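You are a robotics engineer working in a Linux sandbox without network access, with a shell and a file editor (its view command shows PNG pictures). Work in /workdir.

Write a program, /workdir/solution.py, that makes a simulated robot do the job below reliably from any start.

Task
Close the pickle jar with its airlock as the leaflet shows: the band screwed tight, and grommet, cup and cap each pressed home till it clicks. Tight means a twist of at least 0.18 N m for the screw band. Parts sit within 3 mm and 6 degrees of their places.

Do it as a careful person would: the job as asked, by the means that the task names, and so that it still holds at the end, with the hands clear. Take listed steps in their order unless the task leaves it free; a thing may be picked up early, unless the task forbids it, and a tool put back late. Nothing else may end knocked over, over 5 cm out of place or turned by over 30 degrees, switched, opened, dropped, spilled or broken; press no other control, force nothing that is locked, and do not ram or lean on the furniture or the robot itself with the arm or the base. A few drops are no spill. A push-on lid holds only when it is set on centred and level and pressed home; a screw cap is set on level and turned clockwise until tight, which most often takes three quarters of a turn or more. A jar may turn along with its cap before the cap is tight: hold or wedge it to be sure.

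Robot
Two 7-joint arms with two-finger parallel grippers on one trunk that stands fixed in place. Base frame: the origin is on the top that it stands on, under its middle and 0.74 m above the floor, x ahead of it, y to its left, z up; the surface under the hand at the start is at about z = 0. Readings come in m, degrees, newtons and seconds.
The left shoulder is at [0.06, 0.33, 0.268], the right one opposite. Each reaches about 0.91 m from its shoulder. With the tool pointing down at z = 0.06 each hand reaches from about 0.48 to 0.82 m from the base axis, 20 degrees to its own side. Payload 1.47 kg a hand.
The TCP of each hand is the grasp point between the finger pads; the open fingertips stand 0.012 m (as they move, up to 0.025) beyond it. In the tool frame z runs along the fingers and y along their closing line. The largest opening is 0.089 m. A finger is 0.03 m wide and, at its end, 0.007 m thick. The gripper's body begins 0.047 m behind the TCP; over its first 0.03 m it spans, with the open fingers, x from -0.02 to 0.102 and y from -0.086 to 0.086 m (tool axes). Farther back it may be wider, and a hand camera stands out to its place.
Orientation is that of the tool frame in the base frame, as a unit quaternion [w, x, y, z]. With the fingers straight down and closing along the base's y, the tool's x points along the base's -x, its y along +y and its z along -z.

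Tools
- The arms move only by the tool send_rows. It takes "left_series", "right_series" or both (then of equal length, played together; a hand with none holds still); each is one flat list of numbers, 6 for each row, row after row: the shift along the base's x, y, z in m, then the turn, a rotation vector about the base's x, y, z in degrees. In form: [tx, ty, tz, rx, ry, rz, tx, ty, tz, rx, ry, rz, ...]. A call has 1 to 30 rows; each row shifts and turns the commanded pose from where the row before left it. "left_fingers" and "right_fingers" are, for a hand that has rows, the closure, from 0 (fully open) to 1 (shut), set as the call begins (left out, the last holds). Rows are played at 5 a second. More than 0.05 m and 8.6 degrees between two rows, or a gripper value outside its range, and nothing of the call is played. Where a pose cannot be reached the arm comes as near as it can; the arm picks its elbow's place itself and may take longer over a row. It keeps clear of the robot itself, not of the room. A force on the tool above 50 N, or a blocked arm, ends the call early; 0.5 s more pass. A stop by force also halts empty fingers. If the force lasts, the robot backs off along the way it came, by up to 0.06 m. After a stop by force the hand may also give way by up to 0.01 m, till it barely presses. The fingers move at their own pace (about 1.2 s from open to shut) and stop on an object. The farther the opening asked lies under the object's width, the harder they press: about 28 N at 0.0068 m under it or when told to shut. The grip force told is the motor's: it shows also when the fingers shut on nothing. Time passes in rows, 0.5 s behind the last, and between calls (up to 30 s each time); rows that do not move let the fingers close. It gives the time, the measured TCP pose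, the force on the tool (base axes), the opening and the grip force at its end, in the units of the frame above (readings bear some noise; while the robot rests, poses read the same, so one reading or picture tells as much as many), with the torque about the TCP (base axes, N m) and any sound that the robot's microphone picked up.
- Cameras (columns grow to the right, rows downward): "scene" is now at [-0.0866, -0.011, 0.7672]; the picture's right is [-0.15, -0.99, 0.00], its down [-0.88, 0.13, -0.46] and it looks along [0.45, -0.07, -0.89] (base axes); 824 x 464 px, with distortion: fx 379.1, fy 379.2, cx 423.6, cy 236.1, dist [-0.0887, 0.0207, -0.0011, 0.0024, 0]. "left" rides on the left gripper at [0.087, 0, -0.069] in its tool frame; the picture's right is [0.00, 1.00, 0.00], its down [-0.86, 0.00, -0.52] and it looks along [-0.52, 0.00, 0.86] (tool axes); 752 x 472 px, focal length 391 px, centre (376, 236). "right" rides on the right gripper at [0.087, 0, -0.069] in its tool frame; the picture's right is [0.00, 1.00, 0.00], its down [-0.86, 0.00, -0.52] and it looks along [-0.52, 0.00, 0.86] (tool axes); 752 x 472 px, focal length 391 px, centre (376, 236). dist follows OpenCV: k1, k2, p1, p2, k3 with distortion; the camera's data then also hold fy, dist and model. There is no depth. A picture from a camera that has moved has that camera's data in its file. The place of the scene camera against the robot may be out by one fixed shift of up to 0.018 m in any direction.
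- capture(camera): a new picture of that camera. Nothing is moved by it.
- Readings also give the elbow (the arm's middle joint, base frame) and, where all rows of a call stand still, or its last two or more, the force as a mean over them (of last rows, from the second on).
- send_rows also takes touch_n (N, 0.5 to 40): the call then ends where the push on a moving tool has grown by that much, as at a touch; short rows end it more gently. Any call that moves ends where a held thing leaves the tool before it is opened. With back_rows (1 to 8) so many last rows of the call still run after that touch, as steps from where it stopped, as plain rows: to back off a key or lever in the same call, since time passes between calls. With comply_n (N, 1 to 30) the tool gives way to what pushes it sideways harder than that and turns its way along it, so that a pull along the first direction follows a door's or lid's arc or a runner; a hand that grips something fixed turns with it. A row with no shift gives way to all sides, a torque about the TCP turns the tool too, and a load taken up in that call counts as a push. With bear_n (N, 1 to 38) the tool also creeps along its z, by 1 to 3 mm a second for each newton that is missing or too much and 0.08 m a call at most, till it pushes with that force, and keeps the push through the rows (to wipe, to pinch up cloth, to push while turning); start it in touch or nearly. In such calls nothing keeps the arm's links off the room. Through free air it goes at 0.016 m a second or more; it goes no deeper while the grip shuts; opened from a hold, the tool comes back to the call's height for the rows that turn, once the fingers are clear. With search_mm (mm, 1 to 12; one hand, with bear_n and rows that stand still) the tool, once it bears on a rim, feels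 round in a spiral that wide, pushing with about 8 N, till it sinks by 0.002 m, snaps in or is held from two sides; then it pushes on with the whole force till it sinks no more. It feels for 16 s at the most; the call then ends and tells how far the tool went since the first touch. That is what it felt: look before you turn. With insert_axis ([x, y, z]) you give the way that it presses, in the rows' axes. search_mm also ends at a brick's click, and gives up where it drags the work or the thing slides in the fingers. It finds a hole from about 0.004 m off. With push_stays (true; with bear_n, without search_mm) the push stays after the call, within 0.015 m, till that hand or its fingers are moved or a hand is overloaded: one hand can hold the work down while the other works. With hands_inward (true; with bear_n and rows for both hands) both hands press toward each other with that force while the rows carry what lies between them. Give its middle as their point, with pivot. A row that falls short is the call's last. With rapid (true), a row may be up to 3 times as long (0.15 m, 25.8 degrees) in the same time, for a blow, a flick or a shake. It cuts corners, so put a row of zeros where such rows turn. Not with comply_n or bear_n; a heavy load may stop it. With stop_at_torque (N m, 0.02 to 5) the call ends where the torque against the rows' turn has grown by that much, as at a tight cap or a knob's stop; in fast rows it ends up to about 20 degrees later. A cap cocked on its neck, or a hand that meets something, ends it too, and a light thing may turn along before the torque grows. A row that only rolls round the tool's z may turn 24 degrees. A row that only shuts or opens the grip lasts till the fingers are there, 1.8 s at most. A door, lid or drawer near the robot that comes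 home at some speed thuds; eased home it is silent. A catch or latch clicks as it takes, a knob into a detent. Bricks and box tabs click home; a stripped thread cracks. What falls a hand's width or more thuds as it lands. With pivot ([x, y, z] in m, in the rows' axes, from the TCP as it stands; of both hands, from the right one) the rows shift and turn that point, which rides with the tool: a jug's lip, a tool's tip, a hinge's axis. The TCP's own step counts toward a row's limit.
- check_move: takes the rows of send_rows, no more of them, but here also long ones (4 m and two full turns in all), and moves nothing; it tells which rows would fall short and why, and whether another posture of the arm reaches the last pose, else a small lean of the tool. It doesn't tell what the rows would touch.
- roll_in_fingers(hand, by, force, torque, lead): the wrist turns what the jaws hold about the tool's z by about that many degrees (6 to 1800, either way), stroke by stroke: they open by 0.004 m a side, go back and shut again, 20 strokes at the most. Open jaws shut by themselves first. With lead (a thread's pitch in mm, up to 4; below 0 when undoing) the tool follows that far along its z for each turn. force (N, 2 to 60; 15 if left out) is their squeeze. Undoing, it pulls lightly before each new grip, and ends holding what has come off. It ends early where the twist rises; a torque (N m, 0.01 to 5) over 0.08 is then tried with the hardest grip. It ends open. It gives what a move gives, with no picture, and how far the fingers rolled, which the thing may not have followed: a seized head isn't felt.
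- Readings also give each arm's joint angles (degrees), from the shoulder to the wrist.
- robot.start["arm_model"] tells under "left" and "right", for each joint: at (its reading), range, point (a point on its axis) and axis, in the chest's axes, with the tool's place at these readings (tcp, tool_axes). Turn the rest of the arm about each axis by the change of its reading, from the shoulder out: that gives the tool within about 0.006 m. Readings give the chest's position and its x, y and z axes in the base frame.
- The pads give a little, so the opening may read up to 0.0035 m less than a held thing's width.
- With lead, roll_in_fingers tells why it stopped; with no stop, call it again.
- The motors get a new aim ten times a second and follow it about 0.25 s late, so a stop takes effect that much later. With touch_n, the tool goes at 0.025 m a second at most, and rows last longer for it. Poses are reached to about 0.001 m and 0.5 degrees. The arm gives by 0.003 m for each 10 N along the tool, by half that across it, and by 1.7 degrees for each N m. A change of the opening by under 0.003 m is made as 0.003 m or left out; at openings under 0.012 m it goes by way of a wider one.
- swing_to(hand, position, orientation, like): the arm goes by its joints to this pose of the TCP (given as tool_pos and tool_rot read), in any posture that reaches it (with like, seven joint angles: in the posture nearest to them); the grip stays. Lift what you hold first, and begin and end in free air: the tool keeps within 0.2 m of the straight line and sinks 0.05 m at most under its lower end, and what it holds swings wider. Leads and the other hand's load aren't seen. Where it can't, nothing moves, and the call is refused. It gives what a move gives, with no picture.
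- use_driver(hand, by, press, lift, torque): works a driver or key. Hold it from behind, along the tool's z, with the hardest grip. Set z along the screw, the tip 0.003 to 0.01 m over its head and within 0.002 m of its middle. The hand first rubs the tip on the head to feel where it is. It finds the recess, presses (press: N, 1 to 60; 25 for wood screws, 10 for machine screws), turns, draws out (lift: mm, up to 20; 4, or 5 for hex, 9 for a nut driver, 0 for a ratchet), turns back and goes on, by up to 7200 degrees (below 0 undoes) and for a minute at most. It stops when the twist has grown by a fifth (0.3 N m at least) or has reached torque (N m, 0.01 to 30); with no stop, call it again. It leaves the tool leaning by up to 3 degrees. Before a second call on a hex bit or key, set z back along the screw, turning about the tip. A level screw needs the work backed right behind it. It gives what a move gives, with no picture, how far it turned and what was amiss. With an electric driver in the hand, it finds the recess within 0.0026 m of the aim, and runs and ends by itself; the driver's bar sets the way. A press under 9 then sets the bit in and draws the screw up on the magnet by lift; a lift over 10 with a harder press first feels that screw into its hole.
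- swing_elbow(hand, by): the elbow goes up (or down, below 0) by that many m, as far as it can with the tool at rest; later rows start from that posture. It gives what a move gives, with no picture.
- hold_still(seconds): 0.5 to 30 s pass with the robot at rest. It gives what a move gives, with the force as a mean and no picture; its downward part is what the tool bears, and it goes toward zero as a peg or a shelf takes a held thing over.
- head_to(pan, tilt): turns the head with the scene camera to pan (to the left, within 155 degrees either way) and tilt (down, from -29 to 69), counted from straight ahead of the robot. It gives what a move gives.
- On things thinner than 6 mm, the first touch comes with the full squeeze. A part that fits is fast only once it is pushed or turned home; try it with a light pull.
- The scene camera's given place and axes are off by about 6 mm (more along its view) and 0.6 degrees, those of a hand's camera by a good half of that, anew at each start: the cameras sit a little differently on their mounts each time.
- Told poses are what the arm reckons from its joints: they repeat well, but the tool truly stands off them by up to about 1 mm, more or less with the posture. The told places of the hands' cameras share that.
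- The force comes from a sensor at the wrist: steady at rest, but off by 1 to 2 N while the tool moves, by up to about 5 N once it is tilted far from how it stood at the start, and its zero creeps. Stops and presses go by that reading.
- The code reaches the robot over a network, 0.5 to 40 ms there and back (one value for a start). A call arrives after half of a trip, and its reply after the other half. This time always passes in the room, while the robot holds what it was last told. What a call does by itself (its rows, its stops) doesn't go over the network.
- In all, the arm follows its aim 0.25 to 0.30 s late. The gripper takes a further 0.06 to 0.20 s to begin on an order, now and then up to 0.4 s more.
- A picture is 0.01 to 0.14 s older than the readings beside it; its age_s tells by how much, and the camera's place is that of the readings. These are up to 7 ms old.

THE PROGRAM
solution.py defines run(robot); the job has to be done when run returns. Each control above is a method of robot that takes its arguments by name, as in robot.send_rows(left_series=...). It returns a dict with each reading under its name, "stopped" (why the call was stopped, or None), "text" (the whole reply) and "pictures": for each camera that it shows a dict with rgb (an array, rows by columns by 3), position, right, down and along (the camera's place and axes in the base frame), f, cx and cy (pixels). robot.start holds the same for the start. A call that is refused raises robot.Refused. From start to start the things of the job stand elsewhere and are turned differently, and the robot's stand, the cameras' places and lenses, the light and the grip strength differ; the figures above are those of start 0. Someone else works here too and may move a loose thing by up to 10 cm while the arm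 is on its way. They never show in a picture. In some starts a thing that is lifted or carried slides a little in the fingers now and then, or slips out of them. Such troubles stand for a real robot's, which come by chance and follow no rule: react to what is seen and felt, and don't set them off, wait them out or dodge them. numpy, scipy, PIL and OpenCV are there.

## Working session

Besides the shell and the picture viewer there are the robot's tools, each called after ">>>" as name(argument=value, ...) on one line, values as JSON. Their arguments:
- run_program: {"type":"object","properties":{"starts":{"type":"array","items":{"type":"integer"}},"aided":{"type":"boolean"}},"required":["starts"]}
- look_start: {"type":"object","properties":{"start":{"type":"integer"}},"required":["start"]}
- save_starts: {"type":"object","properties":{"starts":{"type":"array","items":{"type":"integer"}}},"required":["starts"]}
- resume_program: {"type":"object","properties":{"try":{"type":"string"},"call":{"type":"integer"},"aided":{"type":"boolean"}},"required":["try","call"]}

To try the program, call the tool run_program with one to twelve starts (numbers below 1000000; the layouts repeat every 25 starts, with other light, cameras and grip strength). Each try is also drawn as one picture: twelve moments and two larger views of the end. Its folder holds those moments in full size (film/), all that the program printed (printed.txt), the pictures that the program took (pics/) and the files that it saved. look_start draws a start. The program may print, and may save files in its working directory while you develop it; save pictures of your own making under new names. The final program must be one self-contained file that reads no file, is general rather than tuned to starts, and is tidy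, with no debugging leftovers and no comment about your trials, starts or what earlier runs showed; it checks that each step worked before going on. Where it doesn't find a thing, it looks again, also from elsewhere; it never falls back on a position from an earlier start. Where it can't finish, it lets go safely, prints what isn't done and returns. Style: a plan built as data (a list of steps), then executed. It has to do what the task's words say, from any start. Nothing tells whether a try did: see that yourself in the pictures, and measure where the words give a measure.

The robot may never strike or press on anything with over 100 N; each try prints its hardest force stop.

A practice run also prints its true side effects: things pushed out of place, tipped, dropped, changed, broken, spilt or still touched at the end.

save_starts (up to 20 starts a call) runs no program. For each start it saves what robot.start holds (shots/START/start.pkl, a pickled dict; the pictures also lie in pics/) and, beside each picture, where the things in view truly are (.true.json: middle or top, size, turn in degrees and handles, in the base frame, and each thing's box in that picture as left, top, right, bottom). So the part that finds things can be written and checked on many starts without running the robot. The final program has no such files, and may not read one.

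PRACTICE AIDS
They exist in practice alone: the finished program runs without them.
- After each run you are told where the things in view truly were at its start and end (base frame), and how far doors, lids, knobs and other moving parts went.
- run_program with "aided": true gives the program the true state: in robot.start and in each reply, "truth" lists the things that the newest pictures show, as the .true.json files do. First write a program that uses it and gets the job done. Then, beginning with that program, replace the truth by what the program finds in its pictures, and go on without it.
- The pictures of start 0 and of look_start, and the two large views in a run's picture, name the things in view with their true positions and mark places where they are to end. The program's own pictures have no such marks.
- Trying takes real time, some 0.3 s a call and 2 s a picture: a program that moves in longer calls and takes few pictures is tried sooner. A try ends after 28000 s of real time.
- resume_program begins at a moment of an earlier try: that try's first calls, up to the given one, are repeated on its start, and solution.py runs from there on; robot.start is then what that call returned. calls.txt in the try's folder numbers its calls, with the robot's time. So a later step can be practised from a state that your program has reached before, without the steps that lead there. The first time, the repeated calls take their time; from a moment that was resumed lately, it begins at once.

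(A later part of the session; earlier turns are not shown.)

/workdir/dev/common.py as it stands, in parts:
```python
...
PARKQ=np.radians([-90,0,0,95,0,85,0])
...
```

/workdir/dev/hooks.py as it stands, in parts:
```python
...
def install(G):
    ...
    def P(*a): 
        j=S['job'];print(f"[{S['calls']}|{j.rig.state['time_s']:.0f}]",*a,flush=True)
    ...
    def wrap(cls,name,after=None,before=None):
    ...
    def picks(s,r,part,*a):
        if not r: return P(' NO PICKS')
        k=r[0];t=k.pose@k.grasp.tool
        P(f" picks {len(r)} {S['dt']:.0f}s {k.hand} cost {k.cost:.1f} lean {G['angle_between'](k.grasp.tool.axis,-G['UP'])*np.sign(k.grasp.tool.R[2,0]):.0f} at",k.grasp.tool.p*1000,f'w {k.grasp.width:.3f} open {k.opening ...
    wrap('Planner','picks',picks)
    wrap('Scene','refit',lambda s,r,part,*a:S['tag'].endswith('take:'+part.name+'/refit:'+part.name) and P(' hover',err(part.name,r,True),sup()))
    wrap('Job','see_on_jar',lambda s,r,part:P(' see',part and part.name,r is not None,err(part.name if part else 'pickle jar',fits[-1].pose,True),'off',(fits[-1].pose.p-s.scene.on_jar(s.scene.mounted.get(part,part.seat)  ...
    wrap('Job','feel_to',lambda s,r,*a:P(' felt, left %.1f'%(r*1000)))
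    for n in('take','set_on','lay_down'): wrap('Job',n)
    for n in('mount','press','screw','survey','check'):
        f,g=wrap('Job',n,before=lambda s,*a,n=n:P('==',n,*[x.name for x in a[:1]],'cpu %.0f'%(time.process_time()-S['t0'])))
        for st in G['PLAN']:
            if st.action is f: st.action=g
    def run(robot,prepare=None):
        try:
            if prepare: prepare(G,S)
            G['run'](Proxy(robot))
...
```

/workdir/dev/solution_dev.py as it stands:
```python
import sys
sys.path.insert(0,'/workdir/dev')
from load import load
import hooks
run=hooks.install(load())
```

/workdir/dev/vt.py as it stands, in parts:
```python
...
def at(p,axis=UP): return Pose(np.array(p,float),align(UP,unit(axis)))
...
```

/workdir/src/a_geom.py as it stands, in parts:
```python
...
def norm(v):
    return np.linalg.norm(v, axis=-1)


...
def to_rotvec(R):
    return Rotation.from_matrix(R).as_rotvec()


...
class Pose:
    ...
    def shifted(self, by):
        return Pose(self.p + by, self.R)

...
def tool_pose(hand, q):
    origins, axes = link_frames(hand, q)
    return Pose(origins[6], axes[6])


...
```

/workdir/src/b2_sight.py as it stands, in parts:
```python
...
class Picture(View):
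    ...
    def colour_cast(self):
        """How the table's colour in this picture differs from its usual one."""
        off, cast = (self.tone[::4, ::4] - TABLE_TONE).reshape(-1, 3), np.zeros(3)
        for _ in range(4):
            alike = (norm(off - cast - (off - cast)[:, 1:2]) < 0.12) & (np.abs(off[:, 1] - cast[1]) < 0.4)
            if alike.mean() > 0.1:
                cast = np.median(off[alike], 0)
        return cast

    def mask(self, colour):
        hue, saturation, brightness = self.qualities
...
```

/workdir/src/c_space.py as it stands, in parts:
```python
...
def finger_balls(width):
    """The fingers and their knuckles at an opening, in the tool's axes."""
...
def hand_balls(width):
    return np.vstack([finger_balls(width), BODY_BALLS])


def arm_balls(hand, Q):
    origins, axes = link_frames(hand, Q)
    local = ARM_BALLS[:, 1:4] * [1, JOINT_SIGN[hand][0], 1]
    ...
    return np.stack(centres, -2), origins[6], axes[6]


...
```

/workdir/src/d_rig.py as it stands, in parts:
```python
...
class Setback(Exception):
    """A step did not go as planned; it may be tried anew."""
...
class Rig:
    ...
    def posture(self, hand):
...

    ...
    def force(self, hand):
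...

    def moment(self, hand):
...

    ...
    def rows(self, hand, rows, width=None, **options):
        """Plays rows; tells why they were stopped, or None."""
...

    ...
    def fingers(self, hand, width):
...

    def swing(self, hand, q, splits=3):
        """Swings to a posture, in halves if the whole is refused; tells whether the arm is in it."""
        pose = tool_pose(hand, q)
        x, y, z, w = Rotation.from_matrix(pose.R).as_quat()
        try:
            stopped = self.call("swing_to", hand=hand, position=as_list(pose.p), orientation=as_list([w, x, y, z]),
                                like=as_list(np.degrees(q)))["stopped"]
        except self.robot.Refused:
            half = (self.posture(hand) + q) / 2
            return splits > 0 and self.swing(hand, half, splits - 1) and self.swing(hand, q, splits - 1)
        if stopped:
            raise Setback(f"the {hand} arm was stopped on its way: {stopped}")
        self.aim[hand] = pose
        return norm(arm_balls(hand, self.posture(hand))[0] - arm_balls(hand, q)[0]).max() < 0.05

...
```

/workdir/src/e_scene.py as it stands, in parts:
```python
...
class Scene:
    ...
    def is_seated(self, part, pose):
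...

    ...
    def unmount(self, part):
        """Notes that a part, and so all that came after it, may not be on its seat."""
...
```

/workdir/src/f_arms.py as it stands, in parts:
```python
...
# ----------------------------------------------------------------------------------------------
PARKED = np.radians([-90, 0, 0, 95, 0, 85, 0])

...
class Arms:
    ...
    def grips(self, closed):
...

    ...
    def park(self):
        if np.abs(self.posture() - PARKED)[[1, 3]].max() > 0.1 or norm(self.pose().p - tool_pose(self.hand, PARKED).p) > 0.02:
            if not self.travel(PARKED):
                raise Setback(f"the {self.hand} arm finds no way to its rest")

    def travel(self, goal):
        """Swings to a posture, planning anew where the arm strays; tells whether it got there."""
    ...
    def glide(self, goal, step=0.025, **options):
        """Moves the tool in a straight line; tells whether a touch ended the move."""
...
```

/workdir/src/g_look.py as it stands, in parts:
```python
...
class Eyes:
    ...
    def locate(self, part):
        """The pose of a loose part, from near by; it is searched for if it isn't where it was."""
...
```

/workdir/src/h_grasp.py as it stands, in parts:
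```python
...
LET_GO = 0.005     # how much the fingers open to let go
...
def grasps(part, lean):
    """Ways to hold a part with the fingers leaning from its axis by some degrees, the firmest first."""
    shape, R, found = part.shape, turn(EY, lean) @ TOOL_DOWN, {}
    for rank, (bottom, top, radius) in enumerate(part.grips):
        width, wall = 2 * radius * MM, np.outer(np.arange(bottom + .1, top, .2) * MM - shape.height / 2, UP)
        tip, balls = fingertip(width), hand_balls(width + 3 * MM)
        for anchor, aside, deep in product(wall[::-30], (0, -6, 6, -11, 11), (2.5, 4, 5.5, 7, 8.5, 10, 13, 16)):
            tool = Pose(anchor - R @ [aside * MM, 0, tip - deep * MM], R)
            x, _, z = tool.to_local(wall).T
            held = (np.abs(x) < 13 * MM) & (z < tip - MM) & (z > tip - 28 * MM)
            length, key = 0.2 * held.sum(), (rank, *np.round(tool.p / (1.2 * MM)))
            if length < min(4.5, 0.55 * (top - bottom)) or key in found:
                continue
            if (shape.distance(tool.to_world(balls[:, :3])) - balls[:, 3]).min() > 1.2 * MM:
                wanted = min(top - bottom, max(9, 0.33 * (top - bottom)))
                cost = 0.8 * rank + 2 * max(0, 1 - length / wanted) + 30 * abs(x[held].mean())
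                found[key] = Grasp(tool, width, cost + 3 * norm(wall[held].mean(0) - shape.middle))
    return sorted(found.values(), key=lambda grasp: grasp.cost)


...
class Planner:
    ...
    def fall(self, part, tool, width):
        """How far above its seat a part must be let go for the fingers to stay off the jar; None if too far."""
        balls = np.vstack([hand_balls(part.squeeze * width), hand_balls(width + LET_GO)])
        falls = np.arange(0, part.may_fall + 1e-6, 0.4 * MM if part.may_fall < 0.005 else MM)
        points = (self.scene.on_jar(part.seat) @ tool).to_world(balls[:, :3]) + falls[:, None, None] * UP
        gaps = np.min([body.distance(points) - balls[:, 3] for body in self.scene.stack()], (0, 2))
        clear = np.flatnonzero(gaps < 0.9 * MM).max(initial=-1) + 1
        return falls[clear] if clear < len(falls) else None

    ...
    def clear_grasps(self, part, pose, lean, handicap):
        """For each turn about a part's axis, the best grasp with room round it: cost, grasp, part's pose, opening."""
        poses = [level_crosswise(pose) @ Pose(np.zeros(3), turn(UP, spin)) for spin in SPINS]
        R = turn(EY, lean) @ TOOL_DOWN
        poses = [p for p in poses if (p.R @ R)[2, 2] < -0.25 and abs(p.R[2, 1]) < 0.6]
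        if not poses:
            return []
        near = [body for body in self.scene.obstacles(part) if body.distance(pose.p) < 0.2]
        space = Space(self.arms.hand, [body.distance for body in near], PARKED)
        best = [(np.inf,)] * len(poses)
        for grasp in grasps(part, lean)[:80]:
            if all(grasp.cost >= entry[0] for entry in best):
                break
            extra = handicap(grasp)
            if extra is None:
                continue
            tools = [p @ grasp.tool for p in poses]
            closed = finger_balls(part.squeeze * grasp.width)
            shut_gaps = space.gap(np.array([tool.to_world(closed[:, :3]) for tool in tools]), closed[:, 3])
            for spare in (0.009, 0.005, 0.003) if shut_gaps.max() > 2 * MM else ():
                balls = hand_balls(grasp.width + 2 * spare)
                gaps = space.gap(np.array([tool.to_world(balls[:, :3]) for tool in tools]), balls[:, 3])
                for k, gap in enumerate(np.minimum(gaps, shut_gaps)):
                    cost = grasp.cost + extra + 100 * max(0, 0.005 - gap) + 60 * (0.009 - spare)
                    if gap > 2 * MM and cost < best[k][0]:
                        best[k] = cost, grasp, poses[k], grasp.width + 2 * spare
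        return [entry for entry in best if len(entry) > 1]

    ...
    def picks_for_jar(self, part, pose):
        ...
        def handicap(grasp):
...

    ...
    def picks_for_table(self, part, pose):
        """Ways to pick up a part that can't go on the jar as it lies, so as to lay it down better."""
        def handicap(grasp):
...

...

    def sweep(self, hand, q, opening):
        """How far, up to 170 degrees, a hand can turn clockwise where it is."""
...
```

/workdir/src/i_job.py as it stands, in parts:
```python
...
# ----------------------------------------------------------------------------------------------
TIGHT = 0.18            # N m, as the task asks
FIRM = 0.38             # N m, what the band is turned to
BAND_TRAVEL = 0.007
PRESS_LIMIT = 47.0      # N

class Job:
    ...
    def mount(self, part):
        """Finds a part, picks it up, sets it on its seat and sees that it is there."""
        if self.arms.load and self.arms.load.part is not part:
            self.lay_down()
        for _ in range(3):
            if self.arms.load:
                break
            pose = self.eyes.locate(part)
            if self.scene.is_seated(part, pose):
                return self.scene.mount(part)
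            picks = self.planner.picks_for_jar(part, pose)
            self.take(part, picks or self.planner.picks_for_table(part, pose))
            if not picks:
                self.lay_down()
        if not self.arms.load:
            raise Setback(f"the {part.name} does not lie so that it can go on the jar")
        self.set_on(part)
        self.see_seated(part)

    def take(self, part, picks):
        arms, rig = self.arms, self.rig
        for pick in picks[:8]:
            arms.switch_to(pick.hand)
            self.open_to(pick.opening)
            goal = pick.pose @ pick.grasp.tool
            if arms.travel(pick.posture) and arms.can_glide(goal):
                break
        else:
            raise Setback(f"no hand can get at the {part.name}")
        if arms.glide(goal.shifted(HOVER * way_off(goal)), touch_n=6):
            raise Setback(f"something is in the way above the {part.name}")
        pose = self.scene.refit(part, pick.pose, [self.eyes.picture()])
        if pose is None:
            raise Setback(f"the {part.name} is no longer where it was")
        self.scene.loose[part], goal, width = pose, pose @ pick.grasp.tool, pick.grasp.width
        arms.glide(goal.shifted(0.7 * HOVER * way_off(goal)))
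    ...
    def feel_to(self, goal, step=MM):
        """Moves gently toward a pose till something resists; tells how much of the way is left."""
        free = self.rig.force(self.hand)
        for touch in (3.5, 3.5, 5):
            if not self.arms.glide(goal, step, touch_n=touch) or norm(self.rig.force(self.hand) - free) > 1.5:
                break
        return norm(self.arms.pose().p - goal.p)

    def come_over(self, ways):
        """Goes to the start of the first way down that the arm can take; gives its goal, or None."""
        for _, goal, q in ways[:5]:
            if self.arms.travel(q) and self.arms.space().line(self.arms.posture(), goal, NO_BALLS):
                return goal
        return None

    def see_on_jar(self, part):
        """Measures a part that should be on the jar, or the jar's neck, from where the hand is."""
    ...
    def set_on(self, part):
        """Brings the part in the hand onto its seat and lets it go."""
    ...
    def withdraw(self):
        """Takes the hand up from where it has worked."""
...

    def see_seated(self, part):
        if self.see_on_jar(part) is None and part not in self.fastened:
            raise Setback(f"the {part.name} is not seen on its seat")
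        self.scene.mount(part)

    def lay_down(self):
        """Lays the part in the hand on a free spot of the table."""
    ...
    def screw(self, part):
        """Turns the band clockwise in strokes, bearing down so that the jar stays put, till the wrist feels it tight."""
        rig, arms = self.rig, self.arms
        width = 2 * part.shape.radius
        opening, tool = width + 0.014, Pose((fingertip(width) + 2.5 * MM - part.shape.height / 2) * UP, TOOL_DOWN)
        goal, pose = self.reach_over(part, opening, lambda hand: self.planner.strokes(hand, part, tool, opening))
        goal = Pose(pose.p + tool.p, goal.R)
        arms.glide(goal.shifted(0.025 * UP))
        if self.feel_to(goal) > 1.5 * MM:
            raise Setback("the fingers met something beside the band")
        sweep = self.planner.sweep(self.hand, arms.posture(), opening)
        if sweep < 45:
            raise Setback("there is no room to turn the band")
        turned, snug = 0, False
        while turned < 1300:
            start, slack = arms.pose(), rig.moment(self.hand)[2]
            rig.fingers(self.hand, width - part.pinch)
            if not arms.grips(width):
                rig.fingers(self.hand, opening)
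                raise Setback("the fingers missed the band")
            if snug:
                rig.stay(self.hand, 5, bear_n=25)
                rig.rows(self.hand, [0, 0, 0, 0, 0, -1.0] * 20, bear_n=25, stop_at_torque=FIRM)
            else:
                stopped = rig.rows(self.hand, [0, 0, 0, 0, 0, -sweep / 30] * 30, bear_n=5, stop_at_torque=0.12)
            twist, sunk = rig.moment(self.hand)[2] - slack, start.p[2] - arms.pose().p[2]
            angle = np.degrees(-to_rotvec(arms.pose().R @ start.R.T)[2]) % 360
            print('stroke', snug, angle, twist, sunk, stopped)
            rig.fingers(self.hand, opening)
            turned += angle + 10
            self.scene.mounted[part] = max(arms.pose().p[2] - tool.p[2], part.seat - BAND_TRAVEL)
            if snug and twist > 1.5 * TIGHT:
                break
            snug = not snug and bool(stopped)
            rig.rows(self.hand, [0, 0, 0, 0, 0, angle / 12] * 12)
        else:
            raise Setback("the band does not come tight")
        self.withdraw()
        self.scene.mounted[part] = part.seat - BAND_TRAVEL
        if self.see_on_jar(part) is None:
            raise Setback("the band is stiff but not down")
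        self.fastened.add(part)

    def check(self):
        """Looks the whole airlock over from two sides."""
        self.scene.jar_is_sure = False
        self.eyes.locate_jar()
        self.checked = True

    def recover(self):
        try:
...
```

```bash
cd /workdir; head -20 runs/029_start0/printed.txt | cut -c1-220; grep -n "roll_in" -r runs/022_start0*/*.py dev/*.py 2>/dev/null | cut -c1-250 | head; ls runs/022_start0
```

```text
start [244.9 -91.9 161.7] ang 0.0 F [-0.1 -0.7 -0.3] M [0.11, -0.01, 0.01] w 0.0689 g 0.1 
grip [244.8 -92.3 161.8] ang -0.3 F [ 0.2 -0.4  0.3] M [0.09, 0.02, 0.02] w 0.0549 g 27.4 
stroke [244.6 -91.  160. ] ang -170.4 F [-0.5  2.8  3.3] M [0.01, 0.03, 0.04] w 0.0549 g 27.1 
   truth [('pickle ja', [0.244, -0.091, 0.07], -93.0), ('screw ban', [0.244, -0.091, 0.144], -62.0)]
grip [244.7 -91.8 158. ] ang -0.2 F [-0.2 -0.5  0.1] M [0.06, 0.0, 0.0] w 0.0543 g 27.4 
stroke [245.  -91.4 156.5] ang -170.2 F [-0.4  3.9  3.4] M [0.07, 0.2, 0.04] w 0.0543 g 27.3 
   truth [('pickle ja', [0.244, -0.091, 0.07], -93.0), ('screw ban', [0.244, -0.091, 0.142], 128.0)]
grip [244.8 -91.8 158.7] ang 0.3 F [ 0.  -0.4  0. ] M [0.06, 0.02, 0.02] w 0.0549 g 27.1 
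stroke [244.8 -91.3 156.6] ang -169.7 F [-1.   3.6  6. ] M [0.1, 0.05, 0.03] w 0.0549 g 26.7 
   truth [('pickle ja', [0.244, -0.091, 0.07], -94.0), ('screw ban', [0.244, -0.091, 0.14], -42.0)]
grip [244.7 -92.2 155.4] ang -0.0 F [ 0.2 -0.7  0.5] M [0.1, 0.0, 0.01] w 0.0549 g 27.3 
stroke [244.5 -92.1 155. ] ang -33.7 F [ 0.1 -1.   0.3] M [0.07, -0.04, -0.06] w 0.0543 g 26.4 stopped in row 8 (left hand): the torque grew by the amount asked; the commanded pose is n
   truth [('pickle ja', [0.244, -0.091, 0.07], -94.0), ('screw ban', [0.244, -0.091, 0.14], -72.0)]
grip [244.8 -91.9 156. ] ang -0.2 F [-0.2 -0.4  0.2] M [0.06, -0.01, 0.01] w 0.0549 g 27.6 
b0 turn [244.8 -91.8 156. ] ang -1.5 F [-0.1 -0.8  0.1] M [0.08, 0.0, 0.12] w 0.0549 g 27.5 
b0 turn [244.8 -91.8 156. ] ang -2.9 F [ 0.  -0.5  0.1] M [0.05, 0.04, 0.2] w 0.0549 g 27.4 
b0 turn [244.8 -91.8 156. ] ang -4.1 F [-0.1 -0.8  0.1] M [0.08, 0.01, 0.22] w 0.0549 g 27.5 
b0 turn [244.8 -91.8 156. ] ang -5.5 F [-0.2 -1.3  0.3] M [0.08, 0.01, 0.4] w 0.0549 g 27.3 
b0 turn [244.8 -91.8 156. ] ang -6.7 F [-0.3 -0.6  0.3] M [0.07, 0.08, 0.5] w 0.0549 g 27.0 
   truth [('pickle ja', [0.244, -0.091, 0.07], -94.0), ('screw ban', [0.244, -0.091, 0.139], -79.0)]
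runs/022_start0/solution.py:10:            r=rig.call('roll_in_fingers',hand=h,by=180,force=25,torque=.25,lead=4);print(brief(rig,h),list(r.keys()));tru(d,h,f'roll{k}','band','jar','airlock lid')
calls.txt
film
film.png
log.pkl
pics
printed.txt
solution.py
```

```bash
cd /workdir
cd src; python3 - <<'E'
s=open('i_job.py').read()
i=s.index("        sweep = self.planner.sweep(self.hand");j=s.index("    def check(self)")
s=s[:i]+'''        sweep = self.planner.sweep(self.hand, arms.posture(), opening)
        if sweep < 45:
            raise Setback("there is no room to turn the band")
        turned, snug, twist, lead = 0, False, 0, 0
        while twist < FIRM_ENOUGH and turned < 1100:
            arms.glide(goal.shifted(-lead * UP))
            slack = rig.moment(self.hand)[2]
            rig.fingers(self.hand, width - part.pinch)
            if not arms.grips(width):
                rig.fingers(self.hand, opening)
                raise Setback("the fingers missed the band")
            if snug:
                twist, snug = self.tighten(slack), False
            else:
                row = [0, 0, -PITCH * sweep / 30 / 360, 0, 0, -sweep / 30]
                snug = bool(rig.rows(self.hand, row * 30, stop_at_torque=0.12))
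            turned += max(np.degrees(-to_rotvec(arms.pose().R @ goal.R.T)[2]), 10)
            lead = min(PITCH * turned / 360, pose.p[2] - part.seat + BAND_TRAVEL)
            self.scene.mounted[part] = pose.p[2] - lead
            rig.fingers(self.hand, opening)
        self.withdraw()
        self.scene.mounted[part] = part.seat - BAND_TRAVEL
        if self.see_on_jar(part) is None:
            self.scene.unmount(part)
            raise Setback("the band has not gone down its thread")
        if twist < FIRM_ENOUGH:
            raise Setback("the band does not come tight")
        print(f"The band is tight at {twist:.2f} N m.")
        self.fastened.add(part)

    def tighten(self, slack):
        """Turns on in small steps, at last bearing down in case the jar turns along; gives the twist that then stands."""
        twist = 0
        for step in range(12):
            self.rig.rows(self.hand, [0, 0, 0, 0, 0, -0.7] * 2 + [0] * 6, **({"bear_n": 8} if step >= 7 else {}))
            twist = self.rig.moment(self.hand)[2] - slack
            if twist >= FIRM:
                break
        return twist

'''+s[j:]
s=s.replace('''TIGHT = 0.18            # N m, as the task asks
FIRM = 0.38             # N m, what the band is turned to
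BAND_TRAVEL = 0.007
PRESS_LIMIT = 47.0      # N''','''FIRM, FIRM_ENOUGH = 0.33, 0.26   # N m: the twist aimed at and the least accepted, both well over the 0.18 asked
PITCH, BAND_TRAVEL = 0.004, 0.0066
PRESS_LIMIT = 47.0               # N''')
s=s.replace("Turns the band clockwise in strokes, bearing down so that the jar stays put, till the wrist feels it tight.","Turns the band clockwise in strokes till the wrist feels it tight.")
i=s.index("        free = self.rig.force(self.hand)");j=s.index("    def come_over")
s=s[:i]+'''        for _ in range(4):
            start = self.arms.pose().p
            if not self.arms.glide(goal, step, touch_n=3.5) or norm(self.arms.pose().p - start) < MM:
                break
        return norm(self.arms.pose().p - goal.p)

'''+s[j:]
s=s.replace('''        if self.see_on_jar(part) is None and part not in self.fastened:
            raise Setback(f"the {part.name} is not seen on its seat")
        self.scene.mount(part)
''','''        self.scene.mount(part)
        if self.see_on_jar(part) is None and part not in self.fastened:
            self.scene.unmount(part)
            raise Setback(f"the {part.name} is not seen on its seat")
''')
s=s.replace('''        for _ in range(3):
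            if self.arms.load:
                break
            pose = self.eyes.locate(part)
            if self.scene.is_seated(part, pose):
                return self.scene.mount(part)
            picks = self.planner.picks_for_jar(part, pose)
            self.take(part, picks or self.planner.picks_for_table(part, pose))
            if not picks:
                self.lay_down()
        if not self.arms.load:
            raise Setback(f"the {part.name} does not lie so that it can go on the jar")
        self.set_on(part)
        self.see_seated(part)
''','''        if not self.arms.load:
            pose = self.eyes.locate(part)
            if self.scene.is_seated(part, pose):
                return self.scene.mount(part)
            picks = self.planner.picks_for_jar(part, pose)
            if not picks:
                return self.rearrange(part, pose)
            self.take(part, picks)
        self.set_on(part)
        self.see_seated(part)

    def rearrange(self, part, pose):
        """Lays a part that can't go on the jar as it lies, or the neighbour that is in its way, on a free spot."""
        picks = self.planner.picks_for_table(part, pose)
        neighbours = [other for other, at in self.scene.loose.items() if other is not part and norm(at.p - pose.p) < 0.09]
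        for other in sorted(neighbours, key=lambda other: norm(self.scene.loose[other].p - pose.p)):
            if not picks:
                part, picks = other, self.planner.picks_for_table(other, self.eyes.locate(other))
        self.take(part, picks)
        self.lay_down()
''')
open('i_job.py','w').write(s)

s=open('h_grasp.py').read()
s=s.replace("(2.5, 4, 5.5, 7, 8.5, 10, 13, 16)","(2.5, 4, 5.5, 7, 8.5, 10, 11.5, 14, 17)")
s=s.replace("balls = np.vstack([hand_balls(part.squeeze * width), hand_balls(width + LET_GO)])",
"balls = np.vstack([finger_balls(w) for w in np.linspace(part.squeeze * width, width + LET_GO, 2 + 3 * (part.squeeze < .5))]\n                          + [BODY_BALLS])")
s=s.replace('''        for grasp in grasps(part, lean)[:80]:
            if all(grasp.cost >= entry[0] for entry in best):
                break
            extra = handicap(grasp)
            if extra is None:
                continue
''','''        rated = [(grasp.cost + extra, grasp) for grasp in grasps(part, lean) if (extra := handicap(grasp)) is not None]
        for rating, grasp in sorted(rated, key=first)[:100]:
            if all(rating >= entry[0] for entry in best):
                break
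''').replace("cost = grasp.cost + extra + 100","cost = rating + 100")
open('h_grasp.py','w').write(s)
s=open('f_arms.py').read()
s=s.replace("PARKED = np.radians([-90, 0, 0, 95, 0, 85, 0])","PARKED = np.radians([-90, -18, 0, 112, 0, 86, 0])")
s=s.replace('''        if np.abs(self.posture() - PARKED)[[1, 3]].max() > 0.1 or norm(self.pose().p - tool_pose(self.hand, PARKED).p) > 0.02:
            if not self.travel(PARKED):
                raise Setback(f"the {self.hand} arm finds no way to its rest")
''','''        if np.abs(self.posture() - PARKED).max() > 0.2 and not self.travel(PARKED):
            raise Setback(f"the {self.hand} arm finds no way to its rest")
''')
open('f_arms.py','w').write(s)
s=open('d_rig.py').read()
s=s.replace("return norm(arm_balls(hand, self.posture(hand))[0] - arm_balls(hand, q)[0]).max() < 0.05","""strays = norm(arm_balls(hand, self.posture(hand))[0] - arm_balls(hand, q)[0])
        return strays[ARM_BALLS[:, 0] > 1].max() < 0.05""")
open('d_rig.py','w').write(s)
s=open('../dev/hooks.py').read()
s=s.replace("    for n in('take',","""    def swung(s,r,hand,q,*a):
        if not r or np.abs(s.posture(hand)-q).max()>.5: P('   swing',r,'asked',np.degrees(q).round(),'got',np.degrees(s.posture(hand)).round())
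    wrap('Rig','swing',swung)
    wrap('Space','route',lambda s,r,a,b,*x:r is None and P('   NO ROUTE',np.degrees(a).round(),np.degrees(b).round()))
    wrap('Job','tighten',lambda s,r,*a:P(' twist %.2f'%r))
    for n in('take',""")
open('../dev/hooks.py','w').write(s)
E
cd ../dev; cp solution_dev.py ../solution.py; export OMP_NUM_THREADS=1; python3 -c "
from common import *
print(tool_pose('left',PARKED).p,tool_pose('left',PARKED).axis,tool_pose('left',PARKQ).p)"; (python3 t_plan.py 5 7 > ../tmp/p1.txt 2>&1 &  python3 t_plan.py 8 7 > ../tmp/p0.txt 2>&1; wait); cat ../tmp/p1.txt ../tmp/p0.txt | cut -c1-170
```

```text
[0.06       0.7124603  0.36950257] [-5.02154070e-33 -1.01802849e-16 -1.00000000e+00] [0.06       0.80645125 0.36155425]
025_start43 [ 242.7 -155.2   -0.1] True
  cup tilt 90 n3 1s right cost 3.3 lean 60 at [14.8  0.  30.4] g0.0 w 0.038 open 0.056 fall 0.0 q [ -6.  -7.   6. 134.  -2.  83.  -5.]
  bell tilt 90 n2 17s right cost 8.9 lean -105 at [-23.1   0.   14.3] g0.7 w 0.021 open 0.039 fall 21.0 q [  93.  -64.  -68.  169.  132.  -72. -107.]
026_start65 [192.6 101.8  -0. ] True
  seal tilt 0 n20 1s left cost 4.6 lean 0 at [ 0.   0.  24.1] g0.7 w 0.048 open 0.066 fall 2.8 q [ 89. -62. -42. 169. 141. -70. -69.]
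  cup tilt 90 n6 2s left cost 3.8 lean -60 at [-11.6   0.    3.9] g0.1 w 0.038 open 0.056 fall 0.0 q [ 74.   7.   2. 124. -41.  46. 100.]
  bell tilt 90 n25 12s left cost 5.4 lean -90 at [-22.4   0.   20.1] g0.7 w 0.021 open 0.039 fall 18.0 q [  69.   16.    0.  106.   -0.   57. -111.]
026_start56 [ 286.9 -143.5   -0.1] True
  cup tilt 90 n4 2s right cost 3.3 lean -60 at [-14.8   0.   18.4] g0.0 w 0.038 open 0.056 fall 0.0 q [ -25.  -39.    2.  159.   19.   85. -149.]
   bell NO PICK [ 0.2 -0.2  0. ] 90.0131005024353 18.992117643356323
  cap tilt 19 n24 1s right cost 1.0 lean 0 at [ 0.   0.  18.6] g0.0 w 0.044 open 0.062 fall 0.0 q [-85. -43.  12. 164.  30.  64.  56.]
026_start71 [ 276.8 -112.3   -0. ] True
  guard tilt 26 n9 2s left cost 2.8 lean -30 at [-8.2  0.  23.7] g0.1 w 0.012 open 0.030 fall 9.0 q [ 57.  -9.  -0. 135.  10.  55. 128.]
  cup tilt 90 n2 2s right cost 3.5 lean 60 at [14.8  0.  30.4] g0.0 w 0.038 open 0.056 fall 0.0 q [ -9. -12.   5. 139.  -0.  83.  -3.]
  bell tilt 90 n4 15s left cost 7.7 lean -105 at [-24.5   0.   13.9] g0.8 w 0.021 open 0.039 fall 21.0 q [  42.   18.   40.  118.  -35.   42. -107.]
```

>>> run_program(starts=[0,1,3], aided=true)

```text
start 0: the program ran to its end; ended at 1572 s after 1267 calls; force stops 0; side effects: pj grommet is still touched; picture: runs/030_start0/film.png
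truly, at the start (base frame, m): pickle jar middle [0.244, -0.091, 0.07], turned -93.0 degrees; pickle guard middle [0.195, 0.051, 0.021], turned -165.0 degrees; rubber seal middle [0.224, 0.114, 0.014], turned -84.0 degrees; airlock lid middle [0.216, 0.193, 0.019], turned -84.0 degrees; screw band middle [0.208, 0.275, 0.019], turned -84.0 degrees; rubber grommet middle [0.175, -0.224, 0.019], turned -173.0 degrees; airlock cup middle [0.263, -0.328, 0.019], turned -28.0 degrees; vented cap middle [0.264, -0.434, 0.007], turned 2.0 degrees; airlock leaflet middle [0.494, -0.074, 0.133], turned -104.0 degrees; lid board middle [0.22, 0.153, 0.005], turned -84.0 degrees; airlock board middle [0.182, -0.355, 0.012], turned -90.0 degrees
truly, at the end (base frame, m): pickle jar middle [0.244, -0.091, 0.07], turned -93.0 degrees; airlock lid middle [0.244, -0.091, 0.148], turned -101.0 degrees; floating bell middle [0.182, -0.39, 0.026], turned -90.0 degrees; screw band middle [0.244, -0.091, 0.139], turned -32.0 degrees; rubber grommet middle [-0.138, 0.039, 0.242], turned -63.0 degrees; airlock cup middle [0.263, -0.328, 0.019], turned -28.0 degrees; vented cap middle [0.264, -0.434, 0.007], turned 2.0 degrees
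truly, parts that move: vacuum jar lid turns from 0 (shut) to 100 (open) degrees: 0 at the start, 0 to 0 on the way, 0 at the end
nothing moved
[915|1506]    refused swing_to it found no way there; nothing moved
[915|1506]    refused swing_to it found no way there; nothing moved
[915|1506]    swing False asked [108. -20.  14. 130.  -7.  62.  27.] got [108. -18.  15. 131.  -7.  59.  28.]
[915|1506]    swing False asked [108. -22.  14. 129.  -6.  65.  26.] got [108. -18.  15. 131.  -7.  59.  28.]
[915|1506]    swing False asked [108. -26.  13. 127.  -5.  70.  25.] got [108. -18.  15. 131.  -7.  59.  28.]
[915|1506]    swing False asked [109. -34.  12. 123.  -4.  82.  22.] got [108. -18.  15. 131.  -7.  59.  28.]
[915|1506]    NO ROUTE [108. -18.  15. 131.  -7.  59.  28.] [  63.  -34.   -9.  134.   14.   84. -103.]
[915|1506]    NO ROUTE [108. -18.  15. 131.  -7.  59.  28.] [ -18.  -27.   -6.  127.    9.   95. -143.]
[915|1506]    NO ROUTE [108. -18.  15. 131.  -7.  59.  28.] [  4. -37.  -7. 137.   2.  79. -81.]
[915|1506]    NO ROUTE [108. -18.  15. 131.  -7.  59.  28.] [   4.  -48.   -8.  142.   -1.   88. -121.]
[915|1506]    NO ROUTE [108. -18.  15. 131.  -7.  59.  28.] [-55. -21.   6. 122. -13.  91. 131.]
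[915|1506]    NO ROUTE [108. -18.  15. 131.  -7.  59.  28.] [-68. -24.   1. 129.  -6.  74.  74.]
[915|1506]    NO ROUTE [108. -18.  15. 131.  -7.  59.  28.] [-54. -28.   6. 130. -17.  78.  94.]
[915|1506]    NO ROUTE [108. -18.  15. 131.  -7.  59.  28.] [-90. -18.   0. 112.   0.  86.   0.]
Setback while trying to set the grommet on: the right arm finds no way to its rest
[915|1506]    refused swing_to it found no way there; nothing moved
[915|1506]    refused swing_to it found no way there; nothing moved
[915|1506]    refused swing_to it found no way there; nothing moved
[915|1506]    refused swing_to it found no way there; nothing moved
[915|1506]    swing False asked [108. -20.  14. 130.  -7.  62.  27.] got [108. -18.  15. 131.  -7.  59.  28.]
[915|1506]    swing False asked [108. -22.  14. 129.  -6.  65.  26.] got [108. -18.  15. 131.  -7.  59.  28.]
[915|1506]    swing False asked [108. -26.  13. 127.  -5.  70.  25.] got [108. -18.  15. 131.  -7.  59.  28.]
[915|1506]    swing False asked [109. -34.  12. 123.  -4.  82.  22.] got [108. -18.  15. 131.  -7.  59.  28.]
[915|1506]    NO ROUTE [108. -18.  15. 131.  -7.  59.  28.] [-90. -18.   0. 112.   0.  86.   0.]
While finishing: the right arm finds no way to its rest
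Not done: set the grommet on; press the grommet home; set the cup on; press the cup home; set the bell on; set the cap on; press the cap home; look the airlock over

start 1: the program ran to its end; ended at 1761 s after 1117 calls; force stops 0; side effects: pj grommet is still touched; picture: runs/030_start1/film.png
truly, at the start (base frame, m): pickle jar middle [0.169, 0.104, 0.07], turned 92.0 degrees; pickle guard middle [0.2, 0.262, 0.021], turned 148.0 degrees; rubber seal middle [0.212, 0.354, 0.014], turned -93.0 degrees; airlock lid middle [0.216, 0.434, 0.019], turned -93.0 degrees; floating bell middle [0.182, -0.19, 0.026], turned -90.0 degrees; screw band middle [0.22, 0.516, 0.019], turned -93.0 degrees; rubber grommet middle [0.212, -0.037, 0.019], turned 170.0 degrees; airlock cup middle [0.291, -0.064, 0.019], turned 170.0 degrees; vented cap middle [0.195, -0.32, 0.015], turned 122.0 degrees; airlock leaflet middle [0.515, 0.138, 0.133], turned -78.0 degrees; airlock board middle [0.182, -0.155, 0.012], turned -90.0 degrees; lid board middle [0.214, 0.394, 0.005], turned -93.0 degrees
truly, at the end (base frame, m): pickle jar middle [0.169, 0.105, 0.07], turned 92.0 degrees; airlock lid middle [0.169, 0.105, 0.148], turned 58.0 degrees; floating bell middle [0.182, -0.19, 0.026], turned -90.0 degrees; screw band middle [0.169, 0.105, 0.139], turned -22.0 degrees; rubber grommet middle [0.06, 0.712, 0.345], turned -22.0 degrees; airlock cup middle [0.291, -0.064, 0.019], turned 170.0 degrees; vented cap middle [0.195, -0.32, 0.015], turned 122.0 degrees
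truly, parts that move: vacuum jar lid turns from 0 (shut) to 100 (open) degrees: 0 at the start, 0 to 0 on the way, 0 at the end
   80.] got [  12.  -46.   -6.  143. -161.  -84.   71.]
[905|1499]    refused swing_to it found no way there; nothing moved
[905|1499]    refused swing_to it found no way there; nothing moved
[905|1499]    refused swing_to it found no way there; nothing moved
[905|1499]    refused swing_to it found no way there; nothing moved
[905|1499]    swing False asked [  12.  -46.   -6.  143. -162.  -84.   72.] got [  12.  -46.   -6.  143. -161.  -84.   71.]
[905|1499]    swing False asked [  13.  -46.   -7.  143. -163.  -84.   73.] got [  12.  -46.   -6.  143. -161.  -84.   71.]
[905|1499]    swing False asked [  14.  -46.   -7.  143. -164.  -85.   75.] got [  12.  -46.   -6.  143. -161.  -84.   71.]
[905|1499]    swing False asked [  17.  -46.   -9.  142. -167.  -87.   80.] got [  12.  -46.   -6.  143. -161.  -84.   71.]
[927|1537] survey jar [169.2 104.6] sure True err [ 0.2 -0.4] yaw 92.0 ['grommet'] 3 {'left': 0.9, 'right': 0.94}
[943|1575] survey jar [169.7 104.1] sure True err [ 0.7 -0.9] yaw 92.0 ['grommet'] 3 {'left': 0.9, 'right': 0.94}
Setback while trying to set the grommet on: the grommet is not to be seen
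[943|1575] == mount grommet cpu 154
[959|1599] survey jar [169.4 104.2] sure True err [ 0.4 -0.8] yaw 92.0 ['grommet'] 3 {'left': 0.9, 'right': 0.94}
[967|1610]    refused swing_to it found no way there; nothing moved
[972|1616]    refused swing_to it found no way there; nothing moved
[983|1630] survey jar [169.7 104. ] sure True err [ 0.7 -1. ] yaw 92.0 ['grommet'] 3 {'left': 0.9, 'right': 0.94}
[998|1656]    refused swing_to it found no way there; nothing moved
[1003|1662]    refused swing_to it found no way there; nothing moved
[1010|1670] survey jar [169.4 104.1] sure True err [ 0.4 -0.9] yaw 92.0 ['grommet'] 3 {'left': 0.9, 'right': 0.94}
[1016|1680]    refused swing_to it found no way there; nothing moved
[1021|1686]    refused swing_to it found no way there; nothing moved
[1030|1699] survey jar [169.2 104.8] sure True err [ 0.2 -0.2] yaw 92.0 ['grommet'] 3 {'left': 0.9, 'right': 0.94}
[1051|1728] survey jar [169.8 104.7] sure True err [ 0.8 -0.3] yaw 92.0 ['grommet'] 3 {'left': 0.9, 'right': 0.94}
[1067|1752] survey jar [169.4 104.7] sure True err [ 0.4 -0.3] yaw 92.0 ['grommet'] 3 {'left': 0.9, 'right': 0.94}
Setback while trying to set the grommet on: the grommet is not to be seen
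Not done: set the grommet on; press the grommet home; set the cup on; press the cup home; set the bell on; set the cap on; press the cap home; look the airlock over

start 3: the program ran to its end; ended at 1744 s after 1054 calls; force stops 0; side effects: pj grommet is still touched; picture: runs/030_start3/film.png
truly, at the start (base frame, m): pickle jar middle [0.325, -0.195, 0.07], turned 156.0 degrees; pickle guard middle [0.206, -0.102, 0.021], turned 8.0 degrees; rubber seal middle [0.232, 0.015, 0.014], turned -90.0 degrees; airlock lid middle [0.232, 0.095, 0.019], turned -90.0 degrees; floating bell middle [0.242, -0.481, 0.026], turned -90.0 degrees; screw band middle [0.232, 0.177, 0.019], turned -90.0 degrees; rubber grommet middle [0.297, -0.427, 0.009], turned -37.0 degrees; airlock cup middle [0.272, -0.353, 0.029], turned 40.0 degrees; vented cap middle [0.248, -0.609, 0.015], turned -99.0 degrees; lid board middle [0.232, 0.055, 0.005], turned -90.0 degrees; airlock leaflet middle [0.539, -0.274, 0.133], turned -96.0 degrees
truly, at the end (base frame, m): pickle jar middle [0.325, -0.195, 0.07], turned 156.0 degrees; airlock lid middle [0.325, -0.195, 0.148], turned -145.0 degrees; floating bell middle [0.242, -0.481, 0.026], turned -90.0 degrees; screw band middle [0.325, -0.195, 0.139], turned 30.0 degrees; rubber grommet middle [0.06, -0.705, 0.345], turned -113.0 degrees; airlock cup middle [0.272, -0.353, 0.029], turned 40.0 degrees; vented cap middle [0.248, -0.609, 0.015], turned -99.0 degrees
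truly, parts that move: vacuum jar lid turns from 0 (shut) to 100 (open) degrees: 0 at the start, 0 to 0 on the way, 0 at the end
  1. 145.   6.  59. -33.]
[907|1614]    swing False asked [124. -41.  -5. 143.   4.  60. -21.] got [121. -40.   1. 145.   6.  59. -33.]
[907|1614]    swing False asked [124. -41.  -5. 143.   4.  60. -21.] got [121. -40.   1. 145.   6.  59. -33.]
[907|1614]    refused swing_to it found no way there; nothing moved
[907|1614]    refused swing_to it found no way there; nothing moved
[907|1614]    refused swing_to it found no way there; nothing moved
[908|1615]    refused swing_to it found no way there; nothing moved
[908|1615]    swing False asked [121. -40.  -0. 145.   5.  59. -30.] got [119. -40.   2. 145.   7.  59. -33.]
[908|1615]    swing False asked [121. -40.  -0. 145.   5.  59. -30.] got [119. -40.   2. 145.   7.  59. -33.]
[908|1615]    swing False asked [122. -41.  -2. 144.   5.  59. -27.] got [119. -40.   2. 145.   7.  59. -33.]
[908|1615]    swing False asked [124. -41.  -5. 143.   4.  60. -21.] got [119. -40.   2. 145.   7.  59. -33.]
[908|1615]    refused swing_to it found no way there; nothing moved
[908|1615]    refused swing_to it found no way there; nothing moved
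[908|1615]    refused swing_to it found no way there; nothing moved
[908|1615]    refused swing_to it found no way there; nothing moved
[908|1615]    swing False asked [119. -40.   1. 145.   7.  59. -31.] got [119. -40.   2. 145.   7.  59. -33.]
[908|1615]    swing False asked [120. -40.   0. 145.   6.  59. -30.] got [119. -40.   2. 145.   7.  59. -33.]
[908|1615]    swing False asked [121. -41.  -1. 144.   5.  59. -27.] got [119. -40.   2. 145.   7.  59. -33.]
[908|1615]    swing False asked [124. -41.  -5. 143.   4.  60. -21.] got [119. -40.   2. 145.   7.  59. -33.]
[912|1618]    NO ROUTE [124. -23.   5. 128.   7.  71. -53.] [  52.   -4.   -2.  105.    4.   98. -168.]
[920|1635]    refused swing_to it found no way there; nothing moved
[925|1642]    refused swing_to it found no way there; nothing moved
[950|1682] survey jar [ 324.8 -194.2] sure True err [-0.2  0.8] yaw 156.0 ['grommet'] 3 {'left': 0.93, 'right': 0.9}
[965|1708] survey jar [ 323.9 -194.1] sure True err [-1.1  0.9] yaw 156.0 ['grommet'] 3 {'left': 0.93, 'right': 0.9}
[980|1734] survey jar [ 324.4 -194.2] sure True err [-0.6  0.8] yaw 156.0 ['grommet'] 3 {'left': 0.93, 'right': 0.9}
Setback while trying to set the grommet on: the grommet is not to be seen
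Not done: set the grommet on; press the grommet home; set the cup on; press the cup home; set the bell on; set the cap on; press the cap home; look the airlock over
```

```bash
cd /workdir; for s in 0 1 3; do echo ---- $s; grep -n -m1 -A14 "== mount grommet" runs/030_start$s/printed.txt | cut -c1-190; awk '/== mount grommet/{exit} /Setback|twist|NO |swing|search|tight/' runs/030_start$s/printed.txt | cut -c1-150 | head -12; done; grep "grommet" runs/022_start0/printed.txt | cut -c1-170 | head -4
```

```text
---- 0
65:[200|334] == mount grommet cpu 34
66-[212|353] LOCATE grommet [ 175.5 -224.4   18.4] err [ 0.5 -0.4 -0.6] tilt 0/0
67-[212|353]  picks 19 1s right cost 2.4 lean 0 at [ 0.   0.  24.8] w 0.023 open 0.041 q [137. -69. -61. 169. 122. -74. -52.]
68-[215|361]    swing False asked [ 79. -79. -15. 146.  35.  76. -54.] got [ -2. -67.  -0. 138.  67. 134. -91.]
69-[223|371]  hover err [-0.   0.2 -0.6] tilt 0/0 sup 0.82 n 107
70-[225|378]  felt, left 0.2
71-[228|381]  hold True err [-0.3 -0.1 -0.8] tilt 0/0 in tool [-0.2 -0.1 25. ] sup 0.52 n 120 slid 0.52
72-[230|385]    refused swing_to it found no way there; nothing moved
73-[230|385]    refused swing_to it found no way there; nothing moved
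74-[238|393]  see lid True err [ 0.   0.2 -0.3] tilt 0/0 off [-0.   0.1 -0.4] sup 0.77 n 383 tower sup 0.59 n 975
75-[240|395]  hold True err [ 0.2 -0.4 -0.6] tilt 0/0 in tool [-0.2 -0.1 25.2] sup 0.60 n 119 slid 0.61
76-Setback while trying to set the grommet on: the grommet has slipped out of the fingers
77-[242|397] == mount grommet cpu 39
78-[261|429] survey jar [244.5 -90.3] sure True err [0.5 0.7] yaw -93.0 ['grommet'] 3 {'left': 0.93, 'right': 0.95}
79-[276|454] survey jar [243.7 -91. ] sure True err [-0.3  0. ] yaw -93.0 ['grommet'] 3 {'left': 0.93, 'right': 0.95}
Setback while trying to set the lid on: the fingers met something beside the lid
[148|239]    refused swing_to it found no way there; nothing moved
[148|239]    refused swing_to it found no way there; nothing moved
[194|329]  twist 0.41
The band is tight at 0.41 N m.
---- 1
60:[208|340] == mount grommet cpu 32
61-[213|346] LOCATE grommet [212.1 -37.   18.4] err [ 0.1 -0.  -0.6] tilt 0/0
62-[213|346]  picks 44 1s left cost 0.4 lean 0 at [ 0.   0.  24.8] w 0.023 open 0.041 q [ 60. -10.   7. 137.   2.  54. -24.]
63-[217|353]  hover err [ 0.2  0.2 -0.6] tilt 0/0 sup 0.82 n 113
64-[219|360]  felt, left 0.6
65-[222|364]  hold True err [-0.3  0.3 -0.1] tilt 0/0 in tool [-0.1 -0.  24.7] sup 0.50 n 125 slid 0.53
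66-[228|370]  see lid True err [ 0.1 -0.3 -0.1] tilt 0/0 off [-0.   0.  -0.1] sup 0.61 n 464 tower sup 0.57 n 929
67-[230|372]  hold True err [ 0.   0.1 -0.2] tilt 0/0 in tool [-0.   0.  24.9] sup 0.49 n 132 slid 0.54
68-Setback while trying to set the grommet on: the grommet has slipped out of the fingers
69-[232|374] == mount grommet cpu 35
70-[257|407] survey jar [169.5 104.3] sure True err [ 0.5 -0.7] yaw 92.0 ['grommet'] 3 {'left': 0.9, 'right': 0.94}
71-[282|450] survey jar [169.9 104.7] sure True err [ 0.9 -0.3] yaw 92.0 ['grommet'] 3 {'left': 0.9, 'right': 0.94}
72-[286|459]    refused swing_to it found no way there; nothing moved
73-[291|466]    refused swing_to it found no way there; nothing moved
74-[303|487]    refused swing_to it found no way there; nothing moved
[82|146]    refused swing_to it found no way there; nothing moved
[82|146]    refused swing_to it found no way there; nothing moved
[120|194]    refused swing_to it found no way there; nothing moved
[202|335]  twist 0.48
The band is tight at 0.48 N m.
---- 3
57:[179|319] == mount grommet cpu 30
58-[186|327] LOCATE grommet [ 297.3 -426.4    8.3] err [ 0.3  0.6 -0.7] tilt 0/0
59-[186|327]  picks 10 0s right cost 0.7 lean 0 at [-6.   0.  24.8] w 0.023 open 0.041 q [-24. -40.   2. 161.   2.  59. -23.]
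60-[190|334]  hover err [ 0.4  0.2 -0.6] tilt 0/0 sup 0.77 n 103
61-[192|341]  felt, left 1.0
62-[195|345]  hold True err [0.  0.3 0.4] tilt 0/0 in tool [-6.2  0.  24. ] sup 0.49 n 113 slid 0.50
63-[201|353]  see lid True err [-0.1  0.7  0.5] tilt 0/0 off [0.1 0.  0.5] sup 0.69 n 366 tower sup 0.63 n 992
64-[203|355]  hold True err [-0.3  0.3 -0. ] tilt 0/0 in tool [-6.3 -0.1 23.9] sup 0.43 n 115 slid 0.44
65-Setback while trying to set the grommet on: the grommet has slipped out of the fingers
66-[205|358] == mount grommet cpu 33
67-[223|391] survey jar [ 325.  -194.4] sure True err [-0.   0.6] yaw 156.0 ['grommet'] 3 {'left': 0.93, 'right': 0.9}
68-[238|424] survey jar [ 324.3 -194.2] sure True err [-0.7  0.8] yaw 156.0 ['grommet'] 3 {'left': 0.93, 'right': 0.9}
69-[255|455] survey jar [ 324.5 -194.6] sure True err [-0.5  0.4] yaw 156.0 ['grommet'] 3 {'left': 0.93, 'right': 0.9}
70-[275|489] survey jar [ 324.2 -194.1] sure True err [-0.8  0.9] yaw 156.0 ['grommet'] 3 {'left': 0.93, 'right': 0.9}
71-[289|515] survey jar [ 324.3 -194.5] sure True err [-0.7  0.5] yaw 156.0 ['grommet'] 3 {'left': 0.93, 'right': 0.9}
[137|224]    rows {'bear_n': 8, 'search_mm': 3} p [ 323.9 -195.   163.1] F [4.7, 2.1, -3.3] Mz 0.01 w 0.0549  row 5 (right hand): it sank and bears ag
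[173|314]  twist 0.50
The band is tight at 0.50 N m.
rubber grommet down t=212.1 p=[0.1753, -0.2237, 0.0445] F=[0.0, -0.1, 0.3] M=[0.0, 0.0, 0.0] w=0.0409 g=0.1  [ 0.3         0.3        -0.42362433]
rubber grommet grip t=213.5 p=[0.1753, -0.2237, 0.0434] F=[0.0, 0.0, 0.3] M=[0.0, 0.0, 0.0] w=0.0204 g=1.7 
rubber grommet up t=214.6 p=[0.1747, -0.2241, 0.0962] F=[-0.2, -0.1, 0.0] M=[0.01, -0.04, -0.01] w=0.0204 g=2.2 
   truth grommet over [('rubber grommet', [0.244, -0.091, 0.196], 0, -39.0)]
```

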